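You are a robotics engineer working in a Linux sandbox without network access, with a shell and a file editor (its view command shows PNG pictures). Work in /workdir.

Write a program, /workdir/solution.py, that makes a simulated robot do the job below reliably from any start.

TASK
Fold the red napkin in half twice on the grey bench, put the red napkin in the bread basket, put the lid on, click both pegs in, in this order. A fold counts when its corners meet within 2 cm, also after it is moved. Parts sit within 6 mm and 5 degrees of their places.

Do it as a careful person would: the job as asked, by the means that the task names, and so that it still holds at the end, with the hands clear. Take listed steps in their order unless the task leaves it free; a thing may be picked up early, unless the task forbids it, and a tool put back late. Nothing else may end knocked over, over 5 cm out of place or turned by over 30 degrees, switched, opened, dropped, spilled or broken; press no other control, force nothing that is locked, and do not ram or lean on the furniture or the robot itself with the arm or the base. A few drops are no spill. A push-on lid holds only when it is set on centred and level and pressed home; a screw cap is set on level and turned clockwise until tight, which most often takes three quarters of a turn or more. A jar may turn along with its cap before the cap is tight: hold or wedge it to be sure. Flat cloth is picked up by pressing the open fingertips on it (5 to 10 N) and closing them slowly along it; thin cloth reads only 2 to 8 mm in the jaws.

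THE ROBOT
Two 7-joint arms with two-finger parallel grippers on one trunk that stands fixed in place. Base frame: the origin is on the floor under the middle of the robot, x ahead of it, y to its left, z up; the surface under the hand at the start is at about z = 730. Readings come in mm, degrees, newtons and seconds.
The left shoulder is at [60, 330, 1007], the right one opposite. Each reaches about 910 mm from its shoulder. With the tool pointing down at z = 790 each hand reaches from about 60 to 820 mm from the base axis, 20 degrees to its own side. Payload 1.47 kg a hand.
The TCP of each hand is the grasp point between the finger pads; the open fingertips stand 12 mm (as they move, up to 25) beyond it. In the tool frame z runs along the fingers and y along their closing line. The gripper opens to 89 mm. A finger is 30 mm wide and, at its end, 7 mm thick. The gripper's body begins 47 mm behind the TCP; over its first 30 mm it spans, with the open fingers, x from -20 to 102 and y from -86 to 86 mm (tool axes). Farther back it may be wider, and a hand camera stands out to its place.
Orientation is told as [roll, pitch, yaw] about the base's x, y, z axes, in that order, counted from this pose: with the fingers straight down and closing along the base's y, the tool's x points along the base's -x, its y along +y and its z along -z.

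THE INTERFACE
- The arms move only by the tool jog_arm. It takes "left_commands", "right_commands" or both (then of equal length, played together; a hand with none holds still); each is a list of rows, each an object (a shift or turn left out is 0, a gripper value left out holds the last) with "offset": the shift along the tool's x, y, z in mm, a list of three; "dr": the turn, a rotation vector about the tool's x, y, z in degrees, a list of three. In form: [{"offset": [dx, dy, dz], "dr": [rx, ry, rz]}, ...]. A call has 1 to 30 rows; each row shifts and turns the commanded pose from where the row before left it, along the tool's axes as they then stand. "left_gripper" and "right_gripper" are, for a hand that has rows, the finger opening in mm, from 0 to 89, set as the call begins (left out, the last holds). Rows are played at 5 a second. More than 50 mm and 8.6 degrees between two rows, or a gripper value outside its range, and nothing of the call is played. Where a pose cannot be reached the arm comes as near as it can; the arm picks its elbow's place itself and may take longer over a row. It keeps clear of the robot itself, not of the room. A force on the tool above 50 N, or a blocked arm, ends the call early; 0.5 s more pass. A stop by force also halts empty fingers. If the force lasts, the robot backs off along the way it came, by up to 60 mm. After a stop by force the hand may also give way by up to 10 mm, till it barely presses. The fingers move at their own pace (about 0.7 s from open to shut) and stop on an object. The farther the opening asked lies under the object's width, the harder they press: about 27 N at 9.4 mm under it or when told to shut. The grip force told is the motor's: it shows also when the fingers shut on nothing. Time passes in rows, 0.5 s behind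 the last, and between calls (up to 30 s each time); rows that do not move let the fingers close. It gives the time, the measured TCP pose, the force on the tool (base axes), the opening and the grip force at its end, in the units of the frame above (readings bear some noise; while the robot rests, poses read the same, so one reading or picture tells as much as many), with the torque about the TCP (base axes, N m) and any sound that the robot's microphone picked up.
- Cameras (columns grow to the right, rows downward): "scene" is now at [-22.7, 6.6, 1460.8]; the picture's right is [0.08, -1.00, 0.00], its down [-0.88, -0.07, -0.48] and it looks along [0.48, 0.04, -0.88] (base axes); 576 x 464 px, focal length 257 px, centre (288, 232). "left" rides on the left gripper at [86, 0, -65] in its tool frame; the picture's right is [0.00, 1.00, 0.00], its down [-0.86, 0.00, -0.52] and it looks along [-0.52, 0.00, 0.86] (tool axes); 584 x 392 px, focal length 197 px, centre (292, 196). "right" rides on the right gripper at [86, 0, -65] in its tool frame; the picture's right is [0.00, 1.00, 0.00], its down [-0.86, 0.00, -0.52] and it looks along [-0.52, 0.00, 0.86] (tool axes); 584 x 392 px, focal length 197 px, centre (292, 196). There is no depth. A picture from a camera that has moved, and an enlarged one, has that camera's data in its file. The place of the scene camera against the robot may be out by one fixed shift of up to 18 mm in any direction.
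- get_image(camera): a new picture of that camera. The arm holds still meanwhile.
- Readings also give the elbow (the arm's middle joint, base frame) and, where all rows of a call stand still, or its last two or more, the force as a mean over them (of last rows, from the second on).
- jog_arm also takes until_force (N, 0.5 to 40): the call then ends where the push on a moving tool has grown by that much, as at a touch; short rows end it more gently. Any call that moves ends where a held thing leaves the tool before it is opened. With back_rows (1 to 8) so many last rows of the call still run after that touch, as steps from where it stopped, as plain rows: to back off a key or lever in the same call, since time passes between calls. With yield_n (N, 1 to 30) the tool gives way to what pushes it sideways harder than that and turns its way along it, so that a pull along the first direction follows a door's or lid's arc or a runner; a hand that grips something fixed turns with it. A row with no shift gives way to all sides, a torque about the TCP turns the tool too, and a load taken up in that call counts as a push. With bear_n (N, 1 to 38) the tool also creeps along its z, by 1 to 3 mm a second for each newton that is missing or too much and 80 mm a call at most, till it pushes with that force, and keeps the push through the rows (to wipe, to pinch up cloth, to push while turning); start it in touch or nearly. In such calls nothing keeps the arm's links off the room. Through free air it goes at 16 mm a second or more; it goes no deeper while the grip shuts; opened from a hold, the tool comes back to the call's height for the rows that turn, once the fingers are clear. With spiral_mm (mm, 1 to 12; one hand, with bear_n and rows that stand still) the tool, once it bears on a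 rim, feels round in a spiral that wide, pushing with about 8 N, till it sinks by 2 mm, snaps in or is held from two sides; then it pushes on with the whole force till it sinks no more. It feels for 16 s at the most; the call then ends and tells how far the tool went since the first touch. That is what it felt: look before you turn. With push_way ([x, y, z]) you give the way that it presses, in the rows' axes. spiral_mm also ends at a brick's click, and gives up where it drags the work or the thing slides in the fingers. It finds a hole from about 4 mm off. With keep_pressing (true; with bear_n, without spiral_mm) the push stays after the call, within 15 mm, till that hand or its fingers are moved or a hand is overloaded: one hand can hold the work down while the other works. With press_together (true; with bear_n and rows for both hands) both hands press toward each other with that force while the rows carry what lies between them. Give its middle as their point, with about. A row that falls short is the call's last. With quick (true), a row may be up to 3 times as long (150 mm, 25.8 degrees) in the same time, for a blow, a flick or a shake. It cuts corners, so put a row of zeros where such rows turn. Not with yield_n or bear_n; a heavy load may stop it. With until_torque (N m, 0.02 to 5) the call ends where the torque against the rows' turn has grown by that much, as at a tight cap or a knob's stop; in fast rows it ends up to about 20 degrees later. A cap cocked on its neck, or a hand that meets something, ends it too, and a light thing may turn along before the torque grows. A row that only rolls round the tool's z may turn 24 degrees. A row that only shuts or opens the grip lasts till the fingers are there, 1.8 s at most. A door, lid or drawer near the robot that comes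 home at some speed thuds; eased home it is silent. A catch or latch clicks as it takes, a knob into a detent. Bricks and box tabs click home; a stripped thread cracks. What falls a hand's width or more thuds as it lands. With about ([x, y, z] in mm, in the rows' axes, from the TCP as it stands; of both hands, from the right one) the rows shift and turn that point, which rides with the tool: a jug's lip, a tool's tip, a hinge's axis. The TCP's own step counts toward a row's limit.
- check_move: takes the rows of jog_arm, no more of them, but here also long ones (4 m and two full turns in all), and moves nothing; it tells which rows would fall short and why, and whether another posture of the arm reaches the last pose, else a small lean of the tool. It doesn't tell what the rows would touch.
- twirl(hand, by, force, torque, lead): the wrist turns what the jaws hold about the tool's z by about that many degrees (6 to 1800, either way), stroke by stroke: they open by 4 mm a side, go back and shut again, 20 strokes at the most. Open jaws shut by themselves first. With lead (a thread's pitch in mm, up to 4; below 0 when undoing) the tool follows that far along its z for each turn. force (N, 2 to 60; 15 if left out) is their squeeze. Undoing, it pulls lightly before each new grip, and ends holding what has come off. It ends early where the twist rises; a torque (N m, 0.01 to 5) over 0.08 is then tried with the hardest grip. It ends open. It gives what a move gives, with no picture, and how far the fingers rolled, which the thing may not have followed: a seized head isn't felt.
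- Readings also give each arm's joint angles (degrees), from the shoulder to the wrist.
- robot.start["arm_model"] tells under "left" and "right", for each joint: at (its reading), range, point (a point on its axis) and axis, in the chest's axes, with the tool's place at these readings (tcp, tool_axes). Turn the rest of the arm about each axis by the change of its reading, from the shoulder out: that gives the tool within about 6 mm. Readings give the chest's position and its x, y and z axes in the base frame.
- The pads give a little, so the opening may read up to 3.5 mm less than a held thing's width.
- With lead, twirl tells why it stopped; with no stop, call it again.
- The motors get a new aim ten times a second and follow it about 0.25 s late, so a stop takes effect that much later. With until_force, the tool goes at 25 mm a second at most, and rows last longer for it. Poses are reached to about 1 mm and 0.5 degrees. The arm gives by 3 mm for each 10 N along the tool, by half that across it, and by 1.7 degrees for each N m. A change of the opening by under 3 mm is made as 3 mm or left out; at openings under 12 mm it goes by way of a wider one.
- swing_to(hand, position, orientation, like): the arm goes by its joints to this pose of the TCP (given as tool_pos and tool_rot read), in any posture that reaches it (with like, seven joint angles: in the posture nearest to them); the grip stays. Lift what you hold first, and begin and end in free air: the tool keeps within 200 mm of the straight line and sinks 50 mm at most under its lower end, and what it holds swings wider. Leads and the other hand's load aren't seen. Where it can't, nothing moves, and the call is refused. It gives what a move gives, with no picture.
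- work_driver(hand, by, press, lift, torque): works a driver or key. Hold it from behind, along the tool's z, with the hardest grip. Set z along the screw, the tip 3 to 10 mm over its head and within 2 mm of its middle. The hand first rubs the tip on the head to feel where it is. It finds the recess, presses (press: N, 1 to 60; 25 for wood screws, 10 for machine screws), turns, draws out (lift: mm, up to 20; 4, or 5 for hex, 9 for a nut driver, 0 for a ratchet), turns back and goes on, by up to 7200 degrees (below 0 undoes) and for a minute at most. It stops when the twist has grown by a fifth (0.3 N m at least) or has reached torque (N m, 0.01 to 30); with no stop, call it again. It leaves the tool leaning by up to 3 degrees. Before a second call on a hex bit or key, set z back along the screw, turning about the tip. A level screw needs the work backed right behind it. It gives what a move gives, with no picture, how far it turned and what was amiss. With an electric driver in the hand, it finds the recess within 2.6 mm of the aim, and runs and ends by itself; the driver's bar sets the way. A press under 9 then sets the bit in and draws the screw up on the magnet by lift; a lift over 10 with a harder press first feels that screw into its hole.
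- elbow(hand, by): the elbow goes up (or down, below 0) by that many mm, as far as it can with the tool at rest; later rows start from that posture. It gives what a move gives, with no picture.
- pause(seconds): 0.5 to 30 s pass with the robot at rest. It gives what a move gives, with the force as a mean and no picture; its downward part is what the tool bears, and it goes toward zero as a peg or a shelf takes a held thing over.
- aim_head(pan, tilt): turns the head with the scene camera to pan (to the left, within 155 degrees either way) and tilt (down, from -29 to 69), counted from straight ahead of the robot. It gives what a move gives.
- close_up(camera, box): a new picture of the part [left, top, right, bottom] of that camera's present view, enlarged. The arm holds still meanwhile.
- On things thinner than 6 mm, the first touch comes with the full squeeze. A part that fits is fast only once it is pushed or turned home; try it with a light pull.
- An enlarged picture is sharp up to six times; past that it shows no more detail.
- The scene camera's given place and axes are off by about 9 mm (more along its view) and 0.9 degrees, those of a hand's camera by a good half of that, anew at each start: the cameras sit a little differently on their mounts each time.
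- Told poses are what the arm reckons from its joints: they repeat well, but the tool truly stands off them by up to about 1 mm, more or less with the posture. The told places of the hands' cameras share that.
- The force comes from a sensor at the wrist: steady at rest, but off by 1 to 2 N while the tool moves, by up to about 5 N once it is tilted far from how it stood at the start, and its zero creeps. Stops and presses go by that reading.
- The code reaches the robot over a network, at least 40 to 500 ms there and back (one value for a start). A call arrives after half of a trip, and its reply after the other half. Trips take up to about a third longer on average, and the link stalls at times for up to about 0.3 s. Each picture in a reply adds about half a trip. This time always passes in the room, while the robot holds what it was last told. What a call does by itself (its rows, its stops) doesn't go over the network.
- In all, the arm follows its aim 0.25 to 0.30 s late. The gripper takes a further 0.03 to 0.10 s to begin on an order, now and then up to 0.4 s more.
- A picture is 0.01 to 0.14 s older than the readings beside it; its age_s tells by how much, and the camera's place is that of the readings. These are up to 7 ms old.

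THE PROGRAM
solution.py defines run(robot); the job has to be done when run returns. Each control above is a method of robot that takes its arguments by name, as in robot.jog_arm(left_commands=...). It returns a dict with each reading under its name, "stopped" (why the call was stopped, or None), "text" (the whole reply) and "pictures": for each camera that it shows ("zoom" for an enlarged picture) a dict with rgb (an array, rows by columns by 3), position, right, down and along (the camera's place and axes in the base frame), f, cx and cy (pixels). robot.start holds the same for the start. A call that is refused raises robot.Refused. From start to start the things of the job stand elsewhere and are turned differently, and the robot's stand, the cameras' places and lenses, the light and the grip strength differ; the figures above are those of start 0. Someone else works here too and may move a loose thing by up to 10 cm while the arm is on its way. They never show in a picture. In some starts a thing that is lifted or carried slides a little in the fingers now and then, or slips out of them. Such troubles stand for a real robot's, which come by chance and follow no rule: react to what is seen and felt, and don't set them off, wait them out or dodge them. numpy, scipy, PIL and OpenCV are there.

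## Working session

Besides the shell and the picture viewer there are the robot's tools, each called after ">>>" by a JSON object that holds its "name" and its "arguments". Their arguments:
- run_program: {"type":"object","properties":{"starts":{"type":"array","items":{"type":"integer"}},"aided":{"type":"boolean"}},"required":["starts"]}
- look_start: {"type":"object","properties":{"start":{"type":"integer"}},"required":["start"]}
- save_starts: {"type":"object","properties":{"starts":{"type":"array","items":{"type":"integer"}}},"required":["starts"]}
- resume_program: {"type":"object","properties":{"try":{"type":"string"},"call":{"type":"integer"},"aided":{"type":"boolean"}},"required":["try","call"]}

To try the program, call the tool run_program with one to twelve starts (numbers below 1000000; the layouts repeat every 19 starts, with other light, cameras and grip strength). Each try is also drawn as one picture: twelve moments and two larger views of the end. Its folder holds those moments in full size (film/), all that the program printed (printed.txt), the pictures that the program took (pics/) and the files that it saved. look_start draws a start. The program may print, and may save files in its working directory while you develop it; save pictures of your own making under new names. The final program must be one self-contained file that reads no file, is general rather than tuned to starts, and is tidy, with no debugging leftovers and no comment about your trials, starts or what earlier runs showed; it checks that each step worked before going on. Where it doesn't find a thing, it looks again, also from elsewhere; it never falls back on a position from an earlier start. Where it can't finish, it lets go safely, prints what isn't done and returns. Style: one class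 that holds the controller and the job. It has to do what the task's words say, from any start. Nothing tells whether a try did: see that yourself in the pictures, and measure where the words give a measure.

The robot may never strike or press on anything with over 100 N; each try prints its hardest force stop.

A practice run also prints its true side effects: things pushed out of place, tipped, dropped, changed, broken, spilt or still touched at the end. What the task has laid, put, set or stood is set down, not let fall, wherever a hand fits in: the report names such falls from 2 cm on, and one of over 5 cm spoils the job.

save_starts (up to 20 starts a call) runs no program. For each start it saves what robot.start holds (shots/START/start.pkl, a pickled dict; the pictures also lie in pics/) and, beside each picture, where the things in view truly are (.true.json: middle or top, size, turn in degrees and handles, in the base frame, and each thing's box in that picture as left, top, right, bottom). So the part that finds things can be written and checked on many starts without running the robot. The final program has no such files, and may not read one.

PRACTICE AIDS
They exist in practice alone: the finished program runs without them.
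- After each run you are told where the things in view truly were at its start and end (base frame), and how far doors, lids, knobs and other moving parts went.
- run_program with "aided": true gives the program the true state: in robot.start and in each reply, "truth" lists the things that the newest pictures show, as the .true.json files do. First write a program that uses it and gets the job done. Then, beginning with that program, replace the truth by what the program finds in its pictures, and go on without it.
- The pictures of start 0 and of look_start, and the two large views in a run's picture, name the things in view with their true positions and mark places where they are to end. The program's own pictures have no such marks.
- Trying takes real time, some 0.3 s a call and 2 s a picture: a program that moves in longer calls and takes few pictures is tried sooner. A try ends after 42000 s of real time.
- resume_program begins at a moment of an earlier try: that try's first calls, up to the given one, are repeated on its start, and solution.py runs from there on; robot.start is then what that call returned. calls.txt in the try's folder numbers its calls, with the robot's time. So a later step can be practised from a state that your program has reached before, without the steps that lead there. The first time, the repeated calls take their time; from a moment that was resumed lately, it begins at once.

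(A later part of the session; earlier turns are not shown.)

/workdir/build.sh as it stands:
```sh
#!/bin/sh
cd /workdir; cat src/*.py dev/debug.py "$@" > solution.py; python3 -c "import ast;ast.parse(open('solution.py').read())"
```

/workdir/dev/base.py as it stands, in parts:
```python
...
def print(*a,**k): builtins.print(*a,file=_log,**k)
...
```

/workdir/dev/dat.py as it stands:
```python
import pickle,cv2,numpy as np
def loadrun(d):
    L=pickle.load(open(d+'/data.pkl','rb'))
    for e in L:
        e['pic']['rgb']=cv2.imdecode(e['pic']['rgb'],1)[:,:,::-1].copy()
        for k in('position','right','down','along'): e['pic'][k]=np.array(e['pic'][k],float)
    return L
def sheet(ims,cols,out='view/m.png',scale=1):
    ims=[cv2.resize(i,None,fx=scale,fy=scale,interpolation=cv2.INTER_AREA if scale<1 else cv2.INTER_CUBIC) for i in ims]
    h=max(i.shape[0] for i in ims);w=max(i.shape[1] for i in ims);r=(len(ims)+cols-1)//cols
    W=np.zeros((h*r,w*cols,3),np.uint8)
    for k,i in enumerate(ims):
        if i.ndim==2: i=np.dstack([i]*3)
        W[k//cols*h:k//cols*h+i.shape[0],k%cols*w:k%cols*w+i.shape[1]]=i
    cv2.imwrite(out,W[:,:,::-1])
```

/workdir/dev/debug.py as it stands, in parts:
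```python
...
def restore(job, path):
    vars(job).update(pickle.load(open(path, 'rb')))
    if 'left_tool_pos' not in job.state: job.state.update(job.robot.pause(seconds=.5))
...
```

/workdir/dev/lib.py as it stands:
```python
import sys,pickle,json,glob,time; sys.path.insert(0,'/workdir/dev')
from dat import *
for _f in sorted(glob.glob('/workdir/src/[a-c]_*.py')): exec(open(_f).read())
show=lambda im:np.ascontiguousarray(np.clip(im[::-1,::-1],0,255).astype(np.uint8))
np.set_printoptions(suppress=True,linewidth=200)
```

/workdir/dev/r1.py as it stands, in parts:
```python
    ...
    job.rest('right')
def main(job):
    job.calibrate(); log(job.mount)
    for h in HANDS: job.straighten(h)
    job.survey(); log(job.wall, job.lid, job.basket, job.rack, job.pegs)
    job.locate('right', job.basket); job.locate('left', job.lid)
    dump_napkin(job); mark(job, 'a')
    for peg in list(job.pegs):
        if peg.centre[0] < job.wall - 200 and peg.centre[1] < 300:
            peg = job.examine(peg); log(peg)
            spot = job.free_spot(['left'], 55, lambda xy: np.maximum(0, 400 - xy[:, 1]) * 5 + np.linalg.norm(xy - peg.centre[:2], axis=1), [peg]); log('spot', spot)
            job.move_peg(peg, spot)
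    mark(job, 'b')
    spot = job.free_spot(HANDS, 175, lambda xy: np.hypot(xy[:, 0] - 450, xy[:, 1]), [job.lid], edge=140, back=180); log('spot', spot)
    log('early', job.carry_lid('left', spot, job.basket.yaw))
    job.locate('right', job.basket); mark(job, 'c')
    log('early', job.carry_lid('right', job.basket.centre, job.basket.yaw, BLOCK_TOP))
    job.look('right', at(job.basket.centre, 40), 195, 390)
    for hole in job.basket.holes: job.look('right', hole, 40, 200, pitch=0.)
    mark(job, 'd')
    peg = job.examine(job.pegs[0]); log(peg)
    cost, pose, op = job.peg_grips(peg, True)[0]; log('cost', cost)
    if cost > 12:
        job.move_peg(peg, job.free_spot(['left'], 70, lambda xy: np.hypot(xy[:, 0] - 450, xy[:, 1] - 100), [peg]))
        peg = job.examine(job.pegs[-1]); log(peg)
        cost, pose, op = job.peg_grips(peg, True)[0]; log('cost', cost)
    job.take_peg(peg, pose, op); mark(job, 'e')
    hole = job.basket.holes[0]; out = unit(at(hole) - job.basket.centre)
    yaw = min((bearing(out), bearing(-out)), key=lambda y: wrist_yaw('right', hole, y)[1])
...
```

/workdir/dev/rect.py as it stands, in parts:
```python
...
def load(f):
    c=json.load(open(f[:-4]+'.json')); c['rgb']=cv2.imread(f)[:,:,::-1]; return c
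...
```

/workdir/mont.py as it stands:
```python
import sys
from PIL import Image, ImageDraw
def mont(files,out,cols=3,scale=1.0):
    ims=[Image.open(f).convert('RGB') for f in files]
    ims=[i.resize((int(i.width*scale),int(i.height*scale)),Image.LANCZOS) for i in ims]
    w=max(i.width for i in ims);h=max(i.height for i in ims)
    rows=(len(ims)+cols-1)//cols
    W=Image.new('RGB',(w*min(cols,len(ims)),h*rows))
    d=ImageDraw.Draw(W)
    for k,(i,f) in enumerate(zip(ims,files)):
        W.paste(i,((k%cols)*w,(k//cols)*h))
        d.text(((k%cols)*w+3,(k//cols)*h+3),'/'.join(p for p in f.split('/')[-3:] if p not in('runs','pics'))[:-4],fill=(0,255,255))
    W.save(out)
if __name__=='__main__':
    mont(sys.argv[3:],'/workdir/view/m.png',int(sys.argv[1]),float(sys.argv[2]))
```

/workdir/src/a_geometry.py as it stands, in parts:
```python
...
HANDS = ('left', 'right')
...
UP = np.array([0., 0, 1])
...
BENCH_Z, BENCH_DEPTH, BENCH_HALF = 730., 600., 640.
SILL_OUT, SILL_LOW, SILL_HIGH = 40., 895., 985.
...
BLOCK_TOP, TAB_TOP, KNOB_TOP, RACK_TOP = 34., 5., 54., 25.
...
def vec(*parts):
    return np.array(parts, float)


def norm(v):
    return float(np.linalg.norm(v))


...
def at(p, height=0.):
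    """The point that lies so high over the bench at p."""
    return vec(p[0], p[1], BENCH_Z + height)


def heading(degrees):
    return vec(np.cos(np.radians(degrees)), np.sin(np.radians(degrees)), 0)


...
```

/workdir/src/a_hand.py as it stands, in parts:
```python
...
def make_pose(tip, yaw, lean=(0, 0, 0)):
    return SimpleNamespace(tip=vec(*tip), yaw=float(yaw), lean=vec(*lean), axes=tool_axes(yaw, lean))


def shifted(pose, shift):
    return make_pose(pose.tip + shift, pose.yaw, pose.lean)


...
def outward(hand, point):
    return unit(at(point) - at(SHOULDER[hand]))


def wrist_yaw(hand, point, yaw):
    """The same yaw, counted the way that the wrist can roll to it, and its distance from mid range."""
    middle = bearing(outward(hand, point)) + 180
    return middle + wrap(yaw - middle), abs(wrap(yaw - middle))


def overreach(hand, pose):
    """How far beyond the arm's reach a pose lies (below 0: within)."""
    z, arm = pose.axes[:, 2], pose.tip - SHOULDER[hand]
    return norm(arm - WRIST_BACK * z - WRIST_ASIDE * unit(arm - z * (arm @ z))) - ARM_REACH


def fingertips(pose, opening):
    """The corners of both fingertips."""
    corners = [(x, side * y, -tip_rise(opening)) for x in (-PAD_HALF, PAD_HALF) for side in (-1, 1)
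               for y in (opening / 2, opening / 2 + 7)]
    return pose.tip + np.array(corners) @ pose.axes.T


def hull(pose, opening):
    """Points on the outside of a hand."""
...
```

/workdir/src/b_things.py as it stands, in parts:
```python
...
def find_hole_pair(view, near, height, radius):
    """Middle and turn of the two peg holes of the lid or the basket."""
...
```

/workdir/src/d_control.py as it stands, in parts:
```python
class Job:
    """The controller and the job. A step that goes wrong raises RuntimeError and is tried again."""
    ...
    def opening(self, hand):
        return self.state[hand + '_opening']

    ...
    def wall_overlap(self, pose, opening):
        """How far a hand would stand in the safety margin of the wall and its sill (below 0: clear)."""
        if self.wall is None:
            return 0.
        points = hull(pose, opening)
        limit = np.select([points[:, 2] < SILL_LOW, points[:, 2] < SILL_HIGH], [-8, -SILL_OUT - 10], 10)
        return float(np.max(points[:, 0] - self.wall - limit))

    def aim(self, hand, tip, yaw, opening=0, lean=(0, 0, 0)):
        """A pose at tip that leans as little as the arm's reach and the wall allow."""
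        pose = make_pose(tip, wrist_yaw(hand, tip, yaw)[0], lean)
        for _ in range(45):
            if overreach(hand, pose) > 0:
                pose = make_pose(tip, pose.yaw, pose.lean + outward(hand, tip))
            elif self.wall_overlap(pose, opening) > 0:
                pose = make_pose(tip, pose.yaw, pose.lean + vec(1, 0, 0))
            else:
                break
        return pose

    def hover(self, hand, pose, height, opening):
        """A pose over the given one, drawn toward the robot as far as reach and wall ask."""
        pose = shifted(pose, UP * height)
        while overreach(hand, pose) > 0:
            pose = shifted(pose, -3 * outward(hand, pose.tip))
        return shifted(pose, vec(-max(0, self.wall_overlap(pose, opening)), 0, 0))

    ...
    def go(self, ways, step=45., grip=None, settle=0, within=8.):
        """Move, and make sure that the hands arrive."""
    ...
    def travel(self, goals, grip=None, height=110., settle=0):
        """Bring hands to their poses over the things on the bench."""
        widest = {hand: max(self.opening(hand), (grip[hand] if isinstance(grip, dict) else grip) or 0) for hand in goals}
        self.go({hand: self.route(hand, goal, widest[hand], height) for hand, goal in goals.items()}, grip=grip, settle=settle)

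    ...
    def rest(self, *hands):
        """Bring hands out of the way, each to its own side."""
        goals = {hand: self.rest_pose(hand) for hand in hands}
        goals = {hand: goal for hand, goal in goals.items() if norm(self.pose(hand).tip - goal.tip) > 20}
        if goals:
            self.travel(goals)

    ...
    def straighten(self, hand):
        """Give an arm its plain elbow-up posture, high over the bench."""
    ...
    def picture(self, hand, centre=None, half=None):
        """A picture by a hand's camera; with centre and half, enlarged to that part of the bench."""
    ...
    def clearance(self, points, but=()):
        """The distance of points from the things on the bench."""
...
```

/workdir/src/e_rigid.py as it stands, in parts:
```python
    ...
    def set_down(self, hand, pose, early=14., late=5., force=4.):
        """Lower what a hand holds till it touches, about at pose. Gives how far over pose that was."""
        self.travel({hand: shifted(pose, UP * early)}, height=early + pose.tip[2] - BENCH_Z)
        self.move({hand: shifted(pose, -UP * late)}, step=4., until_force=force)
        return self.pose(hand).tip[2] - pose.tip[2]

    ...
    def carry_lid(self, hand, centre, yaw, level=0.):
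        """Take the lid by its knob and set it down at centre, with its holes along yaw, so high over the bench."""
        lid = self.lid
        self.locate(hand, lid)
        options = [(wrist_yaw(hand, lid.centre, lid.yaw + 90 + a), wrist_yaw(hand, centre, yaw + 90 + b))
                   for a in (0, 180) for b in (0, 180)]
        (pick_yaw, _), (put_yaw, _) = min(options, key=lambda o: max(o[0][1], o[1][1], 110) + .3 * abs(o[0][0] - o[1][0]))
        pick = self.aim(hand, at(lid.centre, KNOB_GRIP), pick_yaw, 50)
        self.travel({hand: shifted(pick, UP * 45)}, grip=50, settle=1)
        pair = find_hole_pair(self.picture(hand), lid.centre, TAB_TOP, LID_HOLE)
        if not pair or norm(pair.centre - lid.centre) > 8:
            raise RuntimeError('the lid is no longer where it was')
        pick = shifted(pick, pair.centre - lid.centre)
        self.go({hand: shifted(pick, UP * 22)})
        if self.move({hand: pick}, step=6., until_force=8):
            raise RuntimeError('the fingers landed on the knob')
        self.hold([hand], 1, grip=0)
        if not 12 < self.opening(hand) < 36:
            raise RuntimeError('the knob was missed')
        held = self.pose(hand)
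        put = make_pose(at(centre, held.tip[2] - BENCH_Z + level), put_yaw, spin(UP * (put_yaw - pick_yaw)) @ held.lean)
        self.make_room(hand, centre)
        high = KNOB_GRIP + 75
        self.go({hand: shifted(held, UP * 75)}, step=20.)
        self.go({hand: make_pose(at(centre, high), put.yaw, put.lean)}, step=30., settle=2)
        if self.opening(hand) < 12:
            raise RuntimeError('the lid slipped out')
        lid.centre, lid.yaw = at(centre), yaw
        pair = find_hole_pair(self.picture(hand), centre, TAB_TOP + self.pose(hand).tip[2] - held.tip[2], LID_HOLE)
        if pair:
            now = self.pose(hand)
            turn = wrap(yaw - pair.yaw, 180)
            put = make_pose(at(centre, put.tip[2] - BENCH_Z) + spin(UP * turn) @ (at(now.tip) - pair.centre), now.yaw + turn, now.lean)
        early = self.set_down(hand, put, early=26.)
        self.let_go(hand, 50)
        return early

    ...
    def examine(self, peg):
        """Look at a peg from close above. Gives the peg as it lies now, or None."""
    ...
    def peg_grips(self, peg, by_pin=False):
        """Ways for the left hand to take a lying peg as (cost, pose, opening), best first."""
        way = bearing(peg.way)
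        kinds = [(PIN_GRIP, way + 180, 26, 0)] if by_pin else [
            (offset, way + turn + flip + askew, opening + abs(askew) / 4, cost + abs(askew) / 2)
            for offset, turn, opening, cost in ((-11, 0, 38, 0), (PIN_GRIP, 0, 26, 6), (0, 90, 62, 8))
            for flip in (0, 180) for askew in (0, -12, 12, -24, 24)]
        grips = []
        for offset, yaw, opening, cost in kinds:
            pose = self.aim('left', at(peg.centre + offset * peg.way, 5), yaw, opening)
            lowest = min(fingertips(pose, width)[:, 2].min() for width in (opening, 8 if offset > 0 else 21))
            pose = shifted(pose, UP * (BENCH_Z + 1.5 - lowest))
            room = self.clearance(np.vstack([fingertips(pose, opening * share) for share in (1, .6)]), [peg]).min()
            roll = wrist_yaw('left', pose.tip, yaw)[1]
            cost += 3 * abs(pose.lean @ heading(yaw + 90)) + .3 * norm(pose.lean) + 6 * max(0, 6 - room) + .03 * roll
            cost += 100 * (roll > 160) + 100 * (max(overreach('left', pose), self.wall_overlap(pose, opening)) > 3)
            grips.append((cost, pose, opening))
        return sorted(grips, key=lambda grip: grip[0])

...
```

```bash
cd /workdir; sed -n '/MARK a/,$p' runs/028_start20/log.txt | grep -v '^  File\|^    [a-z~]' | cut -c1-170; grep -n "^82\|namespace" runs/028_start20/log.txt | head -3
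```

```text
MARK a call 24 t 58.7
#25 62.2 r13.5 main/examine/look/travel jog_ left=12 leftG=40.0
      l [371.3 115.2 850.6] y-90 l[-0.  0.] F[-0.1, 0.0, 0.1] o39.6/0 J[-4, -12, 39, 143, 10, 47, 116]
#26 62.2 r1.3 main/examine/look/picture clos camera=left box=[184, 0, 402, 146]
namespace(centre=array([372.8, 201.3, 740.5]), way=array([ 0.9, -0.4,  0. ]), whole=np.True_)
spot [627. 400. 730.]
#27 66.7 r15.2 main/move_peg/take_peg/travel jog_ left=17 leftG=38.0
      l [362.6 205.2 757.3] y159 l[-0. -0.] F[-0.1, -0.1, 0.0] o39.6/0 J[6, -4, 16, 158, 3, 26, -1]
#28 68.6 r7.4 main/move_peg/take_peg jog_ left=5 until_force=8
      l [362.6 204.8 731.3] y159 l[-0. -0.] F[-0.4, 0.0, 0.0] o39.6/0 J[6, 2, 16, 158, -1, 20, 2]
#29 69.7 r4.1 main/move_peg/take_peg/hold jog_ left=1 leftG=0.0
      l [362.5 204.8 731.4] y159 l[-0. -0.] F[-0.5, -0.1, 0.4] o20.9/25 J[6, 2, 16, 158, -1, 20, 2]
#30 71.0 r5.0 main/move_peg/take_peg jog_ left=3
      l [363.  204.7 776.6] y159 l[ 0. -0.] F[0.1, 0.0, 0.1] o20.9/24 J[7, -8, 16, 158, 5, 30, -2]
#31 74.1 r12.6 main/move_peg/travel jog_ left=11
      l [617.  399.3 745.8] y-180 l[ 0. -0.] F[0.1, 0.1, -0.1] o20.9/25 J[-10, 33, 3, 106, -3, 41, -5]
#32 75.4 r5.7 main/move_peg/set_down/travel jog_ left=3
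      l [615.4 399.1 745.3] y-180 l[ 0. -0.] F[-0.1, 0.1, 0.2] o20.9/24 J[-10, 32, 3, 107, -3, 41, -5]
#33 77.3 r8.2 main/move_peg/set_down jog_ left=4 until_force=3.0
      l [616.  400.3 731.3] y-180 l[ 0. -0.] F[-0.4, 0.1, 0.6] o20.9/25 J[-10, 34, 3, 107, -3, 39, -5]
      > stopped in row 4 (left hand): the force on the tool changed by as much as was asked; the commanded pose now lies on the row's line, as far along as the tool got
#34 78.5 r4.5 main/move_peg/let_go/hold jog_ left=1 leftG=38.0
      l [616.  400.3 731.3] y-180 l[ 0. -0.] F[-0.2, 0.2, -0.1] o38.4/0 J[-10, 34, 3, 107, -3, 39, -5]
#35 79.8 r4.9 main/move_peg/let_go jog_ left=3
      l [616.7 399.8 791.1] y-180 l[ 0. -0.] F[-0.1, -0.1, 0.0] o38.4/0 J[-10, 28, 4, 106, -2, 46, -6]
#36 83.9 r15.8 main/examine/look/travel jog_ left=17 leftG=40.0
      l [615.1  56.  849.9] y-90 l[-0.  0.] F[-0.1, 0.0, 0.1] o38.4/0 J[28, 34, -3, 85, 2, 61, 115]
#37 83.9 r1.4 main/examine/look/picture clos camera=left box=[184, 0, 401, 145]
namespace(centre=array([616.4, 141.8, 740.5]), way=array([ 0.7, -0.7,  0. ]), whole=np.True_)
spot [707. 400. 730.]
#38 89.4 r20.0 main/move_peg/take_peg/travel jog_ left=21 leftG=38.0
      l [609.2 150.5 758.3] y132 l[0. 0.] F[-0.2, 0.0, 0.1] o38.4/0 J[3, 35, 17, 101, -14, 46, -20]
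#39 91.3 r8.0 main/move_peg/take_peg jog_ left=5 until_force=8
      l [608.  149.1 731.1] y132 l[-0. -0.] F[-0.2, -0.1, 0.1] o38.4/0 J[4, 38, 17, 102, -15, 42, -20]
#40 92.7 r5.5 main/move_peg/take_peg/hold jog_ left=1 leftG=0.0
      l [608.3 149.6 731.2] y132 l[0. 0.] F[-0.4, -0.3, 0.0] o0.0/18 J[3, 38, 17, 102, -15, 42, -20]
#41 94.0 r6.4 main/move_peg/take_peg jog_ left=3
      l [608.7 150.1 775.9] y132 l[0. 0.] F[-0.1, 0.0, 0.0] o0.0/19 J[2, 33, 18, 101, -13, 47, -22]
Traceback (most recent call last):
RuntimeError: the peg was missed

22:823.0 namespace(centre=array([440.8, 486.5, 730. ]), yaw=1.9749339818954468, whole=True, half=129.0, level=5.0, hole=6.7) namespace(centre=array([ 465.6, -419.1,  730. ]), yaw=9.162346839904785, whole=True, half=123.0, level=34.0, hole=4.5) namespace(centre=array([602., 283., 730.]), yaw=90.0) [namespace(centre=array([371.7, 201.5, 740.5]), way=array([ 0.9, -0.4,  0. ]), whole=np.True_), namespace(centre=array([615.4, 142.8, 740.5]), way=array([ 0.7, -0.8,  0. ]), whole=np.True_)]
47:namespace(centre=array([372.8, 201.3, 740.5]), way=array([ 0.9, -0.4,  0. ]), whole=np.True_)
71:namespace(centre=array([616.4, 141.8, 740.5]), way=array([ 0.7, -0.7,  0. ]), whole=np.True_)
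```

```bash
cd /workdir; sed -n '/MARK b/,$p' runs/028_start26/log.txt | grep -v '^  File\|^    [a-z~]' | cut -c1-170; ls runs/028_start26/pics/*.png runs/028_start20/pics/*.png | xargs -n1 basename | tr '\n' ' '
```

```text
MARK b call 25 t 52.7
spot [447.  10. 730.]
#26 54.6 r6.7 carry_lid/locate/look/travel jog_ left=6
      l [ 418.5  419.1 1017.9] y-90 l[-0. 13.] F[-0.8, -0.1, 0.1] o88.9/0 J[-12, -23, 5, 128, -11, 74, 86]
#27 54.6 r1.1 carry_lid/locate/look/picture clos camera=left box=[125, 1, 459, 225]
#28 58.8 r13.9 main/carry_lid/travel jog_ left=14 leftG=50.0
      l [417.3 483.5 809. ] y-174 l[-0.  0.] F[0.2, 0.0, -0.1] o50.0/0 J[-4, -2, -19, 144, -2, 38, -16]
#29 58.8 r1.4 main/carry_lid/picture get_ camera=left
#30 59.9 r3.6 main/carry_lid jog_ left=1
      l [417.5 484.5 785.9] y-174 l[-0.  0.] F[0.0, -0.4, 0.4] o50.0/0 J[-4, 1, -19, 145, 0, 34, -18]
#31 61.5 r5.2 main/carry_lid jog_ left=4 until_force=8
      l [417.7 483.4 764.2] y-174 l[0. 0.] F[0.2, -0.2, 0.2] o50.0/0 J[-4, 5, -19, 146, 3, 30, -19]
#32 62.5 r4.2 main/carry_lid/hold jog_ left=1 leftG=0.0
      l [417.5 483.4 764.3] y-174 l[0. 0.] F[-0.6, 0.0, 1.1] o32.0/28 J[-4, 5, -19, 146, 3, 30, -19]
#33 64.0 r5.9 main/carry_lid jog_ left=4
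      l [417.  483.7 839. ] y-174 l[-0. -0.] F[-0.1, 0.1, -1.9] o32.0/28 J[-4, -7, -19, 142, -3, 44, -15]
#34 68.3 r17.8 main/carry_lid jog_ left=18
      l [445.6   9.7 839.9] y148 l[ 0. -0.] F[0.0, -0.3, -1.6] o32.0/28 J[26, 13, 14, 119, -4, 48, 11]
#35 68.3 r1.1 main/carry_lid/picture get_ camera=left
#36 70.0 r6.5 main/carry_lid/set_down/travel jog_ left=4
      l [447.1  10.1 790.9] y149 l[0. 0.] F[0.2, 0.0, -1.7] o32.0/28 J[29, 19, 11, 120, -5, 41, 12]
#37 72.4 r10.7 main/carry_lid/set_down jog_ left=8 until_force=4.0
      l [447.5   9.9 764.5] y148 l[0. 0.] F[-1.4, 0.9, 3.8] o32.0/28 J[30, 22, 10, 121, -6, 38, 13]
      > stopped in row 8 (left hand): the force on the tool changed by as much as was asked; the commanded pose now lies on the row's line, as far along as the tool got
#38 73.5 r3.8 main/carry_lid/let_go/hold jog_ left=1 leftG=50.0
      l [447.5   9.9 764.5] y148 l[0. 0.] F[0.3, 0.1, -0.1] o49.7/0 J[30, 22, 10, 121, -6, 38, 13]
#39 74.8 r4.2 main/carry_lid/let_go jog_ left=3
      l [447.6  10.3 823.7] y149 l[0. 0.] F[0.1, -0.1, 0.2] o49.7/0 J[29, 15, 11, 119, -4, 46, 11]
early 0.20007615427766723
#40 79.0 r14.2 look/make_room/rest/travel jog_ left=18
      l [ 398.9  440.1 1011.2] y-90 l[-0.  0.] F[0.0, 0.0, -0.2] o49.7/0 J[-7, -24, -9, 129, -4, 75, 76]
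#41 81.7 r13.2 main/locate/look/travel jog_ right=10
      r [ 570.7 -236.5 1048. ] y90 l[  0. -13.] F[-0.4, -0.1, -0.1] o80.3/0 J[-29, 17, 55, 85, -26, 90, 117]
#42 81.7 r1.3 main/locate/look/picture clos camera=right box=[125, 0, 459, 224]
MARK c call 42 t 81.7
#43 85.1 r11.8 carry_lid/locate/look/travel jog_ right=12
      r [ 446.8   73.5 1015.7] y90 l[ -0. -13.] F[-0.4, 0.0, 0.1] o80.3/0 J[19, 37, 53, 64, -34, 103, 154]
#44 85.1 r1.6 carry_lid/locate/look/picture clos camera=right box=[125, 3, 458, 227]
#45 88.7 r12.5 main/carry_lid/travel jog_ right=11 rightG=50.0
      r [449.9  12.  808.5] y148 l[0. 0.] F[-0.5, 0.2, -0.1] o50.4/0 J[-18, 41, 68, 113, -46, 58, 103]
#46 88.7 r1.1 main/carry_lid/picture get_ camera=right
#47 89.8 r3.9 main/carry_lid jog_ right=1
      r [447.3  10.6 787. ] y148 l[0. 0.] F[-0.4, -0.2, 0.2] o50.4/0 J[-16, 42, 65, 114, -48, 56, 105]
#48 91.4 r6.2 main/carry_lid jog_ right=4 until_force=8
      r [447.8  10.2 763.8] y148 l[0. 0.] F[-0.4, 0.0, 0.3] o50.4/0 J[-14, 44, 62, 114, -50, 53, 106]
#49 93.2 r8.9 main/carry_lid/hold jog_ right=1 rightG=0.0
      r [448.7  10.3 763.5] y148 l[0. 0.] F[-0.7, 0.0, 0.1] o32.0/28 J[-14, 44, 62, 114, -50, 53, 106]
#50 94.7 r6.7 main/carry_lid jog_ right=4
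      r [447.6   9.8 838.8] y148 l[0. 0.] F[-0.4, 0.1, -2.1] o32.0/28 J[-20, 38, 71, 112, -42, 61, 102]
#51 98.2 r16.9 main/carry_lid jog_ right=14
      r [ 572.5 -299.7  838.9] y149 l[ 0. -0.] F[-0.7, 0.2, -1.6] o32.0/28 J[-60, 41, 74, 113, -45, 63, 65]
#52 98.2 r1.8 main/carry_lid/picture get_ camera=right
#53 99.7 r7.5 main/carry_lid/set_down/travel jog_ right=3
      r [ 572.1 -300.6  823.4] y149 l[ 0. -0.] F[-0.6, -0.2, -1.8] o32.0/27 J[-59, 42, 72, 114, -46, 61, 66]
#54 102.0 r12.4 main/carry_lid/set_down jog_ right=8 until_force=4.0
      r [ 570.8 -300.8  799.1] y149 l[ 0. -0.] F[-1.0, 0.1, 0.4] o32.0/28 J[-57, 43, 69, 115, -48, 58, 67]
      > stopped in row 8 (right hand): the force on the tool changed by as much as was asked; the commanded pose now lies on the row's line, as far along as the tool got
#55 103.0 r4.9 main/carry_lid/let_go/hold jog_ right=1 rightG=50.0
      r [ 570.7 -299.9  799.2] y149 l[ 0. -0.] F[-0.1, 0.0, -0.1] o49.7/0 J[-57, 43, 69, 115, -48, 58, 67]
#56 104.3 r5.2 main/carry_lid/let_go jog_ right=3
      r [ 571.3 -300.2  860.1] y149 l[ 0. -0.] F[-0.7, -0.2, 0.1] o49.7/0 J[-61, 39, 76, 112, -42, 64, 64]
early 1.6000761542776445
#57 107.4 r12.4 main/look/travel jog_ right=12
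      r [ 571.3 -236.8 1052.6] y90 l[ -0. -13.] F[-0.3, 0.1, -0.1] o49.7/0 J[-34, 22, 65, 83, -31, 94, 120]
#58 107.4 r1.1 main/look/picture clos camera=right box=[124, 1, 458, 225]
#59 110.0 r10.6 main/look/travel jog_ right=9
      r [ 496.  -337.9  873.7] y90 l[0. 0.] F[-0.5, 0.5, -0.1] o49.7/0 J[-70, -4, 69, 130, 5, 51, 85]
#60 110.0 r1.4 main/look/picture clos camera=right box=[211, 17, 373, 126]
#61 113.1 r12.2 main/look/travel jog_ right=11
      r [646.2 -90.5 874.4] y90 l[ 0. -0.] F[-0.1, 0.2, 0.3] o49.7/0 J[-10, 46, 50, 77, -35, 73, 131]
#62 113.1 r1.2 main/look/picture clos camera=right box=[211, 16, 373, 125]
MARK d call 62 t 113.1
#63 116.7 r13.4 main/examine/look/travel jog_ left=12 leftG=40.0
      l [686.6 333.7 851. ] y-90 l[0. 0.] F[0.0, -0.1, 0.0] o39.6/0 J[1, 35, -2, 83, 1, 62, 89]
#64 116.7 r1.3 main/examine/look/picture clos camera=left box=[308, 0, 524, 145]
namespace(centre=array([790.6, 422.9, 740.5]), way=array([-0.2,  1. ,  0. ]), whole=np.True_)
cost 87.24711925114335
#65 123.0 r25.4 main/move_peg/take_peg/travel jog_ left=25 leftG=26.0
      l [775.2 441.1 763.9] y102 l[26.  1.] F[-0.3, -1.1, 1.3] o25.6/0 J[-29, 49, 23, 89, -30, 21, -70]
#66 124.7 r6.6 main/move_peg/take_peg jog_ left=5 until_force=8
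      l [787.2 441.3 741.6] y102 l[26.  1.] F[-0.6, -1.5, 1.2] o25.6/0 J[-27, 54, 21, 85, -31, 20, -69]
#67 125.7 r4.5 main/move_peg/take_peg/hold jog_ left=1 leftG=0.0
      l [787.  441.3 741.4] y102 l[26.  1.] F[-0.6, -1.6, 1.0] o0.0/23 J[-27, 54, 21, 85, -31, 20, -69]
#68 127.2 r5.9 main/move_peg/take_peg jog_ left=3
      l [759.8 442.1 786.7] y102 l[26.  1.] F[-0.8, -0.9, 1.1] o0.0/23 J[-31, 44, 24, 95, -30, 20, -69]
Traceback (most recent call last):
RuntimeError: the peg was missed

000_left.png 000_right.png 000_scene.png 001_left.png 002_right.png 003_zoom.png 004_zoom.png 012_left.png 013_right.png 016_left.png 018_zoom.png 021_zoom.png 034_zoom.png 048_zoom.png 000_left.png 000_right.png 000_scene.png 001_left.png 002_right.png 003_zoom.png 004_zoom.png 012_left.png 013_right.png 016_left.png 018_zoom.png 021_zoom.png 035_zoom.png 038_left.png 045_left.png 054_zoom.png 057_zoom.png 059_right.png 067_right.png 074_zoom.png 077_zoom.png 079_zoom.png 082_zoom.png 
```

```bash
cd /workdir; python3 mont.py 3 1 runs/028_start26/pics/0{45_left,67_right,74_zoom,77_zoom,79_zoom,82_zoom}.png; cat > dev/off.py <<'E'
from lib import *
for _f in [1]: exec(''.join(open(f).read() for f in sorted(glob.glob('/workdir/src/[d-y]_*.py'))))
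def fake(path):
    job=Job(SimpleNamespace(start={})); vars(job).update(pickle.load(open(path,'rb'))); return job
E
cat > dev/t6.py <<'E'
from off import *
job=fake('runs/028_start26/state_d.pkl')
for peg in job.pegs:
    print(peg)
    for c,p,o in job.peg_grips(peg)[:9]: print(round(c),p.tip.round(),round(p.yaw),p.lean.round(),o,round(overreach('left',p)),round(job.wall_overlap(p,o)))
E
python3 dev/t6.py
```

```text
namespace(centre=array([791.7956291 , 420.89647921, 740.5       ]), way=array([-0.25755862,  0.96626268,  0.        ]), whole=np.True_)
92 [787. 439. 741.] 105 [26.  1.  0.] 26.0 -83 -1
93 [787. 439. 741.] 285 [26.  1.  0.] 26.0 -83 -1
97 [787. 439. 740.] 273 [25.  1.  0.] 29.0 -79 0
97 [787. 439. 740.] 93 [25.  1.  0.] 29.0 -79 0
98 [787. 439. 743.] 117 [28.  1.  0.] 29.0 -90 -1
107 [787. 439. 746.] 309 [32.  1.  0.] 32.0 -102 -2
108 [787. 439. 743.] 261 [27.  1.  0.] 32.0 -86 -1
109 [787. 439. 743.] 81 [27.  1.  0.] 32.0 -86 -1
113 [787. 439. 747.] 129 [35.  1.  0.] 32.0 -110 -1
namespace(centre=array([606.5789623 , 454.92742972, 740.5       ]), way=array([-0.37134264, -0.9284959 ,  0.        ]), whole=np.True_)
2 [611. 465. 731.] 248 [0. 0. 0.] 38.0 -143 -116
4 [611. 465. 731.] 68 [0. 0. 0.] 38.0 -143 -106
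7 [611. 465. 731.] 236 [0. 0. 0.] 41.0 -143 -113
8 [611. 465. 731.] 260 [0. 0. 0.] 41.0 -143 -113
9 [611. 465. 731.] 80 [0. 0. 0.] 41.0 -143 -113
10 [611. 465. 731.] 56 [0. 0. 0.] 41.0 -143 -95
14 [611. 465. 731.] 272 [0. 0. 0.] 44.0 -143 -112
15 [611. 465. 731.] 92 [0. 0. 0.] 44.0 -143 -112
38 [611. 465. 731.] 224 [0. 0. 0.] 44.0 -143 -112
```

View /workdir/view/m.png

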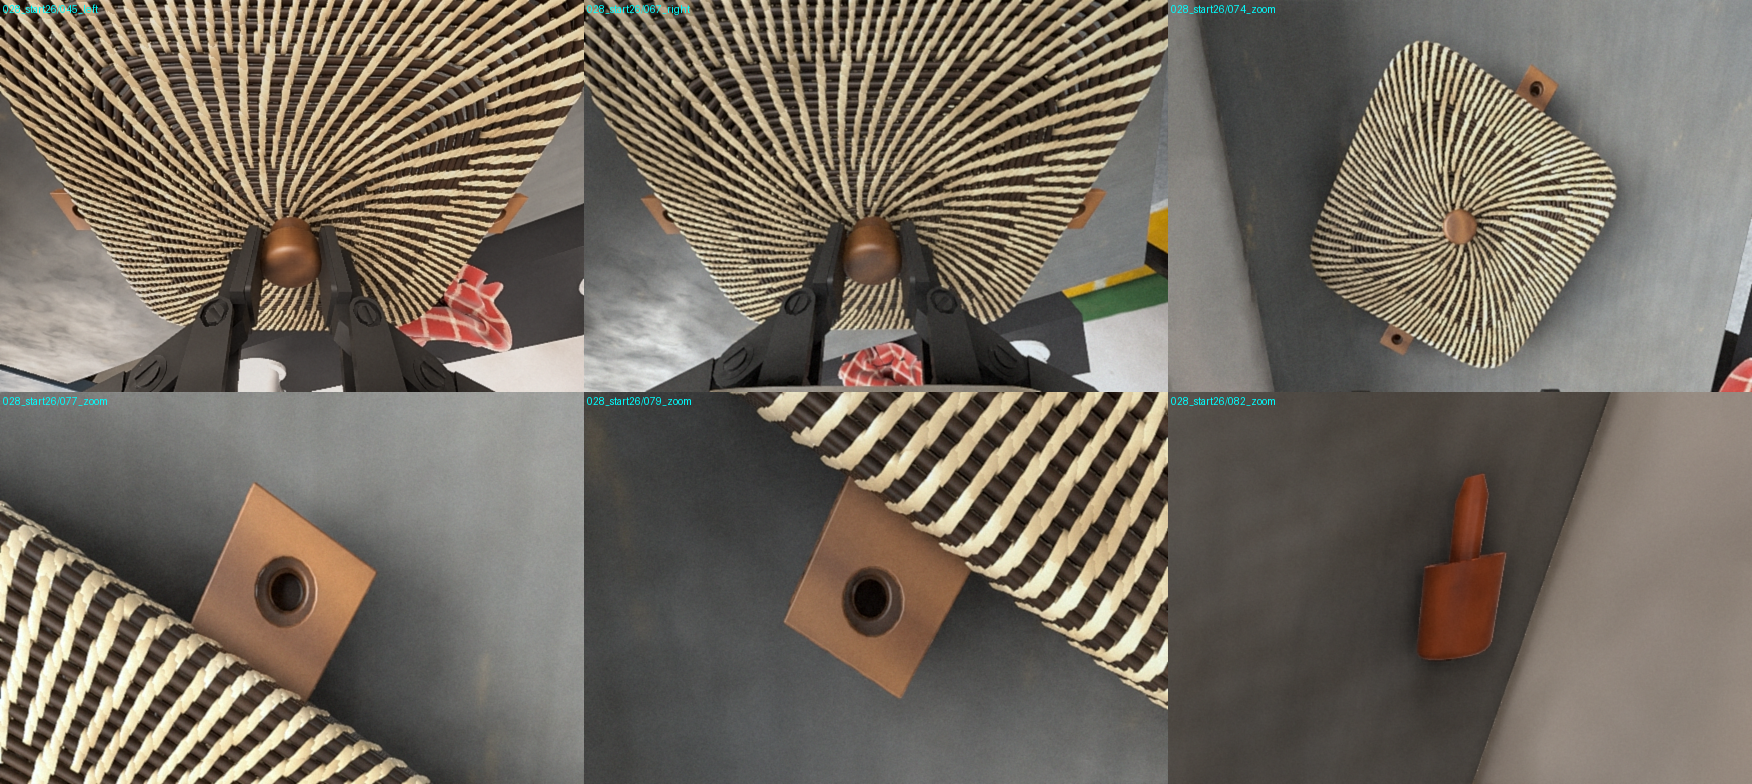

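```bash
cd /workdir; python3 - <<'E'
s=open('src/d_control.py').read()
a=s.index("    def aim("); b=s.index("    def hover(")
s=s[:a]+'''    def aim(self, hand, tip, yaw, opening=0, level=False):
        """A pose at tip that leans as little as reach and wall allow; with level, both fingertips stay equally high."""
        pose = make_pose(tip, wrist_yaw(hand, tip, yaw)[0])
        for _ in range(40):
            if overreach(hand, pose) > 0:
                way = outward(hand, tip)
            elif self.wall_overlap(pose, opening) > 0:
                way = vec(1, 0, 0)
            else:
                break
            pose = make_pose(tip, pose.yaw, pose.lean + (heading(yaw) * np.sign(way @ heading(yaw)) if level else way))
        return pose

    def strain(self, hand, pose, opening, but=()):
        """What speaks against a pose: 0 if it is upright, in easy reach and clear of everything."""
        points = hull(pose, opening)
        low = points[points[:, 2] < BENCH_Z + 62]
        room = self.clearance(low, but).min() if len(low) else 99
        roll = wrist_yaw(hand, pose.tip, pose.yaw)[1]
        beyond = max(overreach(hand, pose), self.wall_overlap(pose, opening), BENCH_Z + 6 - points[8:, 2].min())
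        return .5 * norm(pose.lean) + 6 * max(0, 6 - room) + max(0, roll - 150) + 100 * (roll > 170) + 100 * (beyond > 3)

'''+s[b:]
open('src/d_control.py','w').write(s)
s=open('src/e_rigid.py').read()
a=s.index("        for offset, yaw, opening, cost in kinds:"); b=s.index("        return sorted(grips")
s=s[:a]+'''        for offset, yaw, opening, cost in kinds:
            pose = self.aim('left', at(peg.centre + offset * peg.way, 5), yaw, opening, level=True)
            sink = fingertips(pose, min(opening, 46) * (offset == 0))[:, 2].min() - BENCH_Z - 1.5
            pose = shifted(pose, .3 * pose.lean * (offset <= 0) - UP * sink)
            cost += self.strain('left', pose, opening, [peg]) + .03 * wrist_yaw('left', pose.tip, yaw)[1]
            grips.append((cost, pose, opening))
'''+s[b:]
s=s.replace("self.travel({hand: shifted(pick, UP * 45)}, grip=50, settle=1)","self.travel({hand: shifted(pick, UP * 75)}, grip=50, settle=1)")
a=s.index("        pair = find_hole_pair(self.picture(hand), centre, TAB_TOP + self"); b=s.index("        early = self.set_down(hand, put")
s=s[:a]+s[b:]
s=s.replace("""        self.go({hand: make_pose(at(centre, high), put.yaw, put.lean)}, step=30., settle=2)""","""        self.go({hand: make_pose(at(centre, high), put.yaw, put.lean)}, step=30.)""")
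open('src/e_rigid.py','w').write(s)
E
cat > dev/t6.py <<'E'
from off import *
job=fake('runs/028_start26/state_d.pkl')
for s in range(19):
    T=json.load(open(f'shots/{s}/pics/000_scene.true.json'))['things']
    b=[t['top'] for t in T if t['name']=='grey bench']; b=b[0] if b else [575,-10]
    job.wall=b[0]+298; job.rack.centre=at((b[0]+78,b[1]+242))
    for t in T:
        if 'centre' in t and 'bas' in t['name']:
            th=job.lid if 'lid' in t['name'] else job.basket; th.centre=at(t['centre']); th.yaw=t['yaw']+90
    job.pegs=[SimpleNamespace(centre=at(t['centre'],10.5),way=-heading(t['yaw']),whole=True) for t in T if 'peg' in t['name']]
    for peg in job.pegs:
        c,p,o=job.peg_grips(peg)[0]; print(s,peg.centre[:2],'cost',round(c),(p.tip-peg.centre).round(),round(p.yaw),p.lean[:2].round(),o,round(overreach('left',p)),round(job.wall_overlap(p,o)),'pin',round(job.peg_grips(peg,True)[0][0])) if c>3 else 0
E
python3 dev/t6.py
```

```text
3 [705. 162.] cost 20 [ 6. 21. -0.] 253 [10. 33.] 38.0 -34 3 pin 20
3 [691. 292.] cost 14 [-1.  7. -6.] 113 [  5. -11.] 41.0 -101 0 pin 19
5 [751. 239.] cost 22 [ 8. -8. -9.] 161 [0. 0.] 44.0 -4 -51 pin 85
6 [682. 176.] cost 5 [-8. -2. -7.] 197 [9. 3.] 38.0 -111 2 pin 14
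7 [790. 425.] cost 123 [  4. -23.   1.] 101 [  8. -39.] 38.0 35 41 pin 123
11 [820. 224.] cost 36 [ -5. -18.  -1.] 231 [20. 25.] 32.0 -2 0 pin 123
15 [772. 119.] cost 9 [-19.  -4.  -8.] 192 [4. 1.] 26.0 0 -12 pin 7
16 [775. 201.] cost 6 [-18.   7.  -9.] 158 [0. 0.] 26.0 -2 -4 pin 26
16 [703. -77.] cost 15 [ 2. -3. -8.] 124 [  7. -11.] 62.0 1 -89 pin 122
18 [780.   7.] cost 40 [11. 16.  1.] 211 [34. 21.] 32.0 1 -34 pin 122
```

```bash
cd /workdir; python3 - <<'E'
s=open('src/d_control.py').read()
a=s.index("    def aim("); b=s.index("    def strain(")
s=s[:a]+'''    def aim(self, hand, tip, yaw, opening=0, uneven=40.):
        """A pose at tip that leans as little as reach and wall allow, and at most by uneven toward one finger."""
        pose, closing = make_pose(tip, wrist_yaw(hand, tip, yaw)[0]), heading(yaw + 90)
        for _ in range(60):
            if overreach(hand, pose) > 0:
                lean = pose.lean + outward(hand, tip)
            elif self.wall_overlap(pose, opening) > 0:
                lean = pose.lean + vec(1, 0, 0)
            else:
                break
            lean -= closing * (lean @ closing - np.clip(lean @ closing, -uneven, uneven))
            pose = make_pose(tip, pose.yaw, lean * min(1, 40 / max(norm(lean), 1)))
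        return pose

'''+s[b:]
open('src/d_control.py','w').write(s)
s=open('src/e_rigid.py').read()
s=s.replace("yaw, opening, level=True)","yaw, opening, uneven=9.)")
s=s.replace("""            sink = fingertips(pose, min(opening, 46) * (offset == 0))[:, 2].min() - BENCH_Z - 1.5
            pose = shifted(pose, .3 * pose.lean * (offset <= 0) - UP * sink)
""","""            sink = min(fingertips(pose, width)[:, 2].min() for width in (opening, 46 * (offset == 0))) - BENCH_Z - 1.5
            pose = shifted(pose, .2 * heading(yaw) * (pose.lean @ heading(yaw)) * (offset <= 0) - UP * sink)
""")
open('src/e_rigid.py','w').write(s)
E
cat >> dev/t6.py <<'E'
    if s==7:
        for c,p,o in job.peg_grips(job.pegs[1])[:12]: print('    ',round(c),p.tip.round(),round(p.yaw),p.lean.round(),o,round(overreach('left',p)),round(job.wall_overlap(p,o)),round(hull(p,o)[8:,2].min()))
E
python3 dev/t6.py
```

```text
3 [705. 162.] cost 10 [ 4. 13. -3.] 253 [12.  7.] 38.0 -85 1 pin 7
3 [691. 292.] cost 5 [-2. 11. -7.] 101 [6. 0.] 38.0 -108 -2 pin 6
5 [751. 239.] cost 22 [ 8. -8. -9.] 161 [0. 0.] 44.0 -4 -51 pin 85
6 [682. 176.] cost 5 [-9. -3. -6.] 197 [9. 0.] 38.0 -117 0 pin 13
7 [790. 425.] cost 110 [  3. -13.  -3.] 101 [11. -9.] 38.0 -16 38 pin 110
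     110 [793. 412. 737.] 101 [11. -9.  0.] 38.0 -16 38 765
     110 [793. 412. 737.] 281 [11. -9.  0.] 38.0 -16 38 765
     113 [792. 415. 735.] 269 [9. 2. 0.] 41.0 -15 43 766
     114 [792. 415. 735.] 89 [9. 2. 0.] 41.0 -15 43 766
     116 [786. 444. 737.] 101 [11. -9.  0.] 26.0 -16 32 766
     116 [786. 444. 737.] 281 [11. -9.  0.] 26.0 -16 32 766
     119 [786. 444. 735.] 269 [9. 2. 0.] 29.0 -17 38 767
     120 [786. 444. 735.] 89 [9. 2. 0.] 29.0 -17 38 767
     120 [794. 410. 740.] 113 [ 17. -17.   0.] 41.0 -33 26 762
     121 [794. 410. 740.] 293 [ 17. -17.   0.] 41.0 -33 31 762
     122 [793. 417. 738.] 257 [12. 12.  0.] 44.0 -30 35 764
     124 [793. 417. 738.] 77 [12. 12.  0.] 44.0 -30 35 764
11 [820. 224.] cost 22 [ -5. -18.  -3.] 243 [14.  8.] 29.0 0 -1 pin 108
15 [772. 119.] cost 9 [14.  3. -4.] 192 [16. -3.] 38.0 -25 2 pin 8
16 [775. 201.] cost 6 [-18.   7.  -9.] 158 [0. 0.] 26.0 -2 -4 pin 26
16 [703. -77.] cost 7 [-8. -6. -5.] 214 [ 9. -5.] 38.0 0 -84 pin 10
18 [780.   7.] cost 24 [ 2. -2. -3.] 133 [16. -7.] 65.0 3 -20 pin 110
```

```bash
cd /workdir; cat > dev/t7.py <<'E'
from off import *
job=fake('runs/028_start26/state_d.pkl'); peg=job.pegs[0]
for c,p,o in job.peg_grips(peg):
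    if o>60: print('    ',round(c),p.tip.round(),round(p.yaw),p.lean.round(),o,round(overreach('left',p)),round(job.wall_overlap(p,o)),round(hull(p,o)[8:,2].min()),hull(p,o)[np.argmax(hull(p,o)[:,0]-np.select([hull(p,o)[:, 2] < SILL_LOW, hull(p,o)[:, 2] < SILL_HIGH], [-8, -SILL_OUT - 10], 10))].round())
E
python3 dev/t7.py; python3 mont.py 2 1.3 runs/028_start26/film/*1[01]*.png; ls runs/028_start26/film
```

```text
     128 [799. 423. 744.] 195 [40.  2.  0.] 62.0 -111 33 754 [806. 421. 899.]
     134 [800. 421. 740.] 183 [40.  0.  0.] 65.0 -110 18 757 [833. 401. 862.]
     135 [799. 424. 744.] 207 [39. 10.  0.] 65.0 -111 33 754 [806. 424. 899.]
     140 [800. 420. 743.] 171 [40.  0.  0.] 68.0 -111 33 755 [806. 427. 898.]
     141 [798. 426. 744.] 219 [36. 18.  0.] 68.0 -105 32 754 [805. 427. 899.]
     144 [798. 426. 744.] 39 [36. 18.  0.] 68.0 -105 12 731 [827. 399. 764.]
     148 [798. 424. 743.] 27 [37.  9.  0.] 65.0 -107 6 736 [821. 394. 762.]
     157 [799. 420. 742.] 351 [36.  1.  0.] 68.0 -103 6 738 [779. 435. 907.]
     254 [799. 423. 743.] 15 [37.  1.  0.] 62.0 -105 4 737 [777. 412. 908.]
     263 [799. 421. 739.] 363 [36.  1.  0.] 65.0 -102 4 737 [777. 393. 902.]
00_0s.png
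01_14s.png
02_28s.png
03_34s.png
04_46s.png
05_59s.png
06_70s.png
07_85s.png
08_98s.png
09_104s.png
10_117s.png
11_127s.png
```

View /workdir/view/m.png

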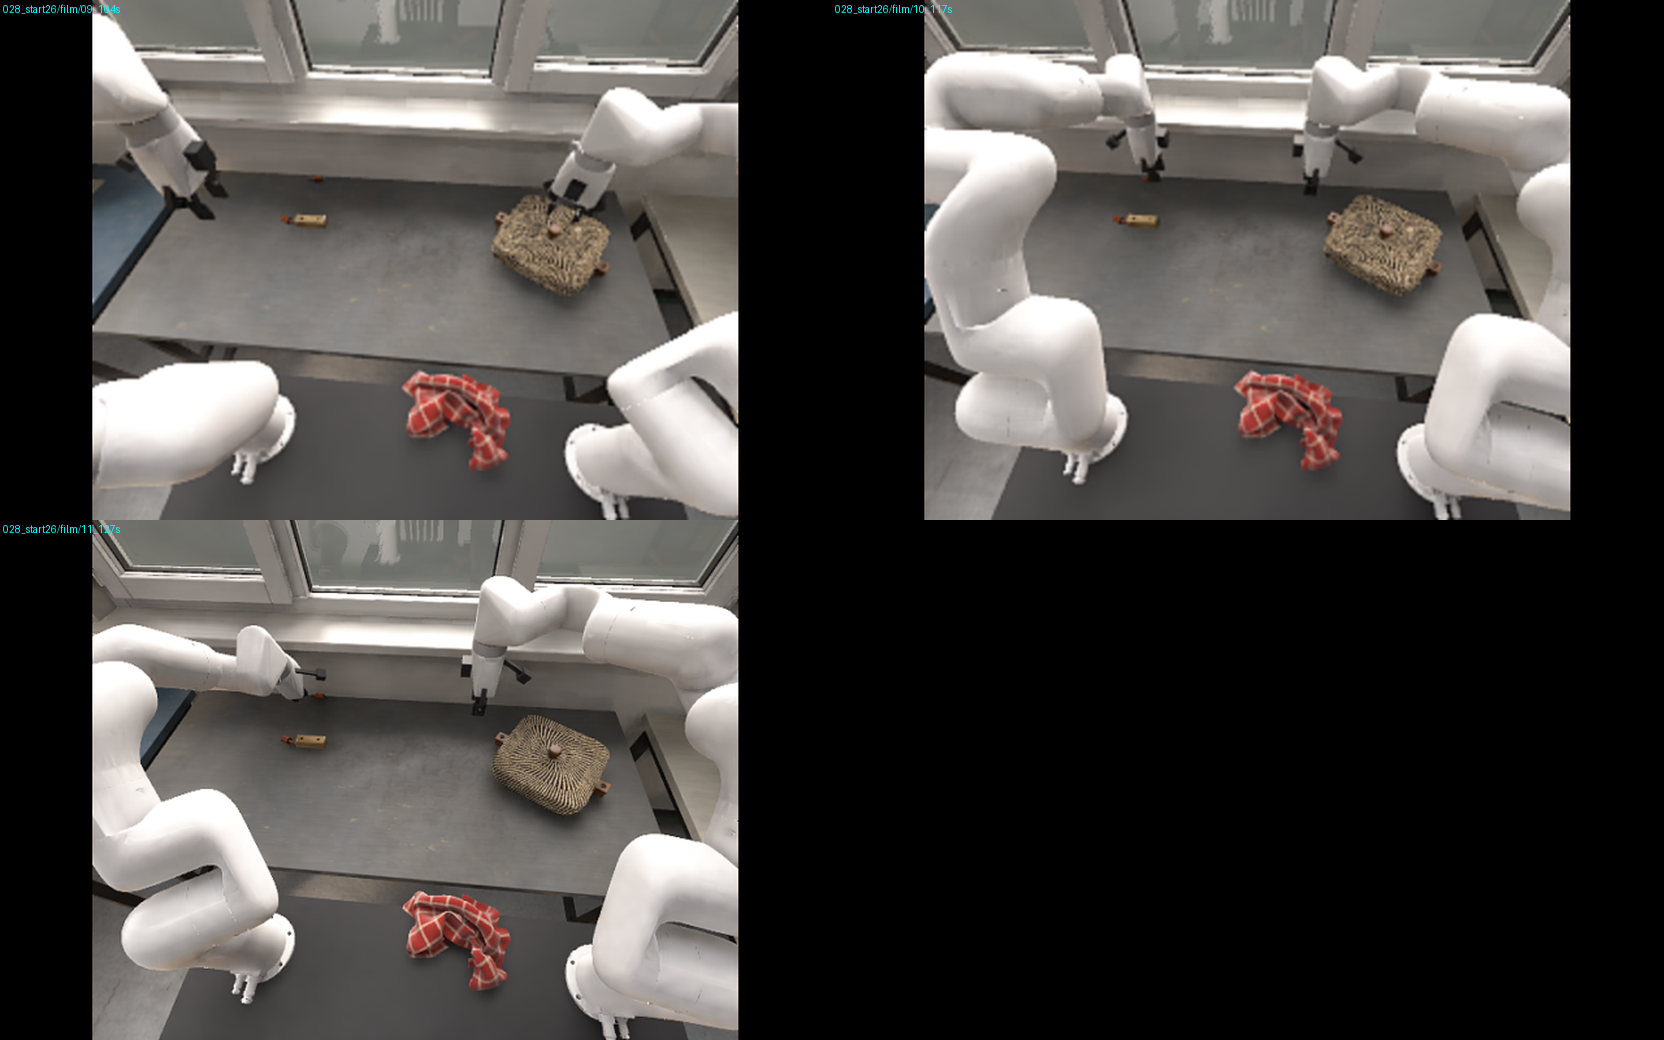

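```bash
cd /workdir; python3 - <<'E'
s=open('dev/r1.py').read()
a=s.index("def main(job):"); b=s.index("    peg = job.examine(job.pegs[0])")
new='''def main(job):
    restore(job, '../028_start26/state_d.pkl')
    for h in HANDS: job.straighten(h)
    out = []
    def snap(tag, *a):
        out.append((tag, job.picture('left', *a), job.pose('right'), job.opening('right'))); pickle.dump(out, open('shape.pkl', 'wb'))
    job.go({'left': make_pose((480, 300, 980), 270, (0, -55, 0)), 'right': make_pose((480, -60, 900), 180)}, grip={'left': 89, 'right': 30}, settle=2)
    snap('side', vec(480, -60, 1050), 230)
    job.go({'right': make_pose((480, -60, 900), 90)}, settle=2)
    snap('back', vec(480, -60, 1050), 230)
    job.rest('right')
    job.go({'left': make_pose((560, 200, 950), 330, (45, -25, 0))}, settle=2)
    snap('sill1')
    job.go({'left': make_pose((600, 200, 1150), 300)}, settle=2)
    snap('sill2')
    job.pegs = job.pegs[::-1]
'''
open('dev/r2.py','w').write(new+s[b:])
E
./build.sh dev/r2.py; tail -12 runs/028_start26/calls.txt | cut -c1-150
```

```text
57 107.4 s jog_arm
58 107.5 s close_up
59 110.0 s jog_arm
60 110.2 s close_up
61 113.1 s jog_arm
62 113.2 s close_up
63 116.7 s jog_arm
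64 116.8 s close_up
65 123.0 s jog_arm
66 124.7 s jog_arm
67 125.7 s jog_arm
68 127.2 s jog_arm
```

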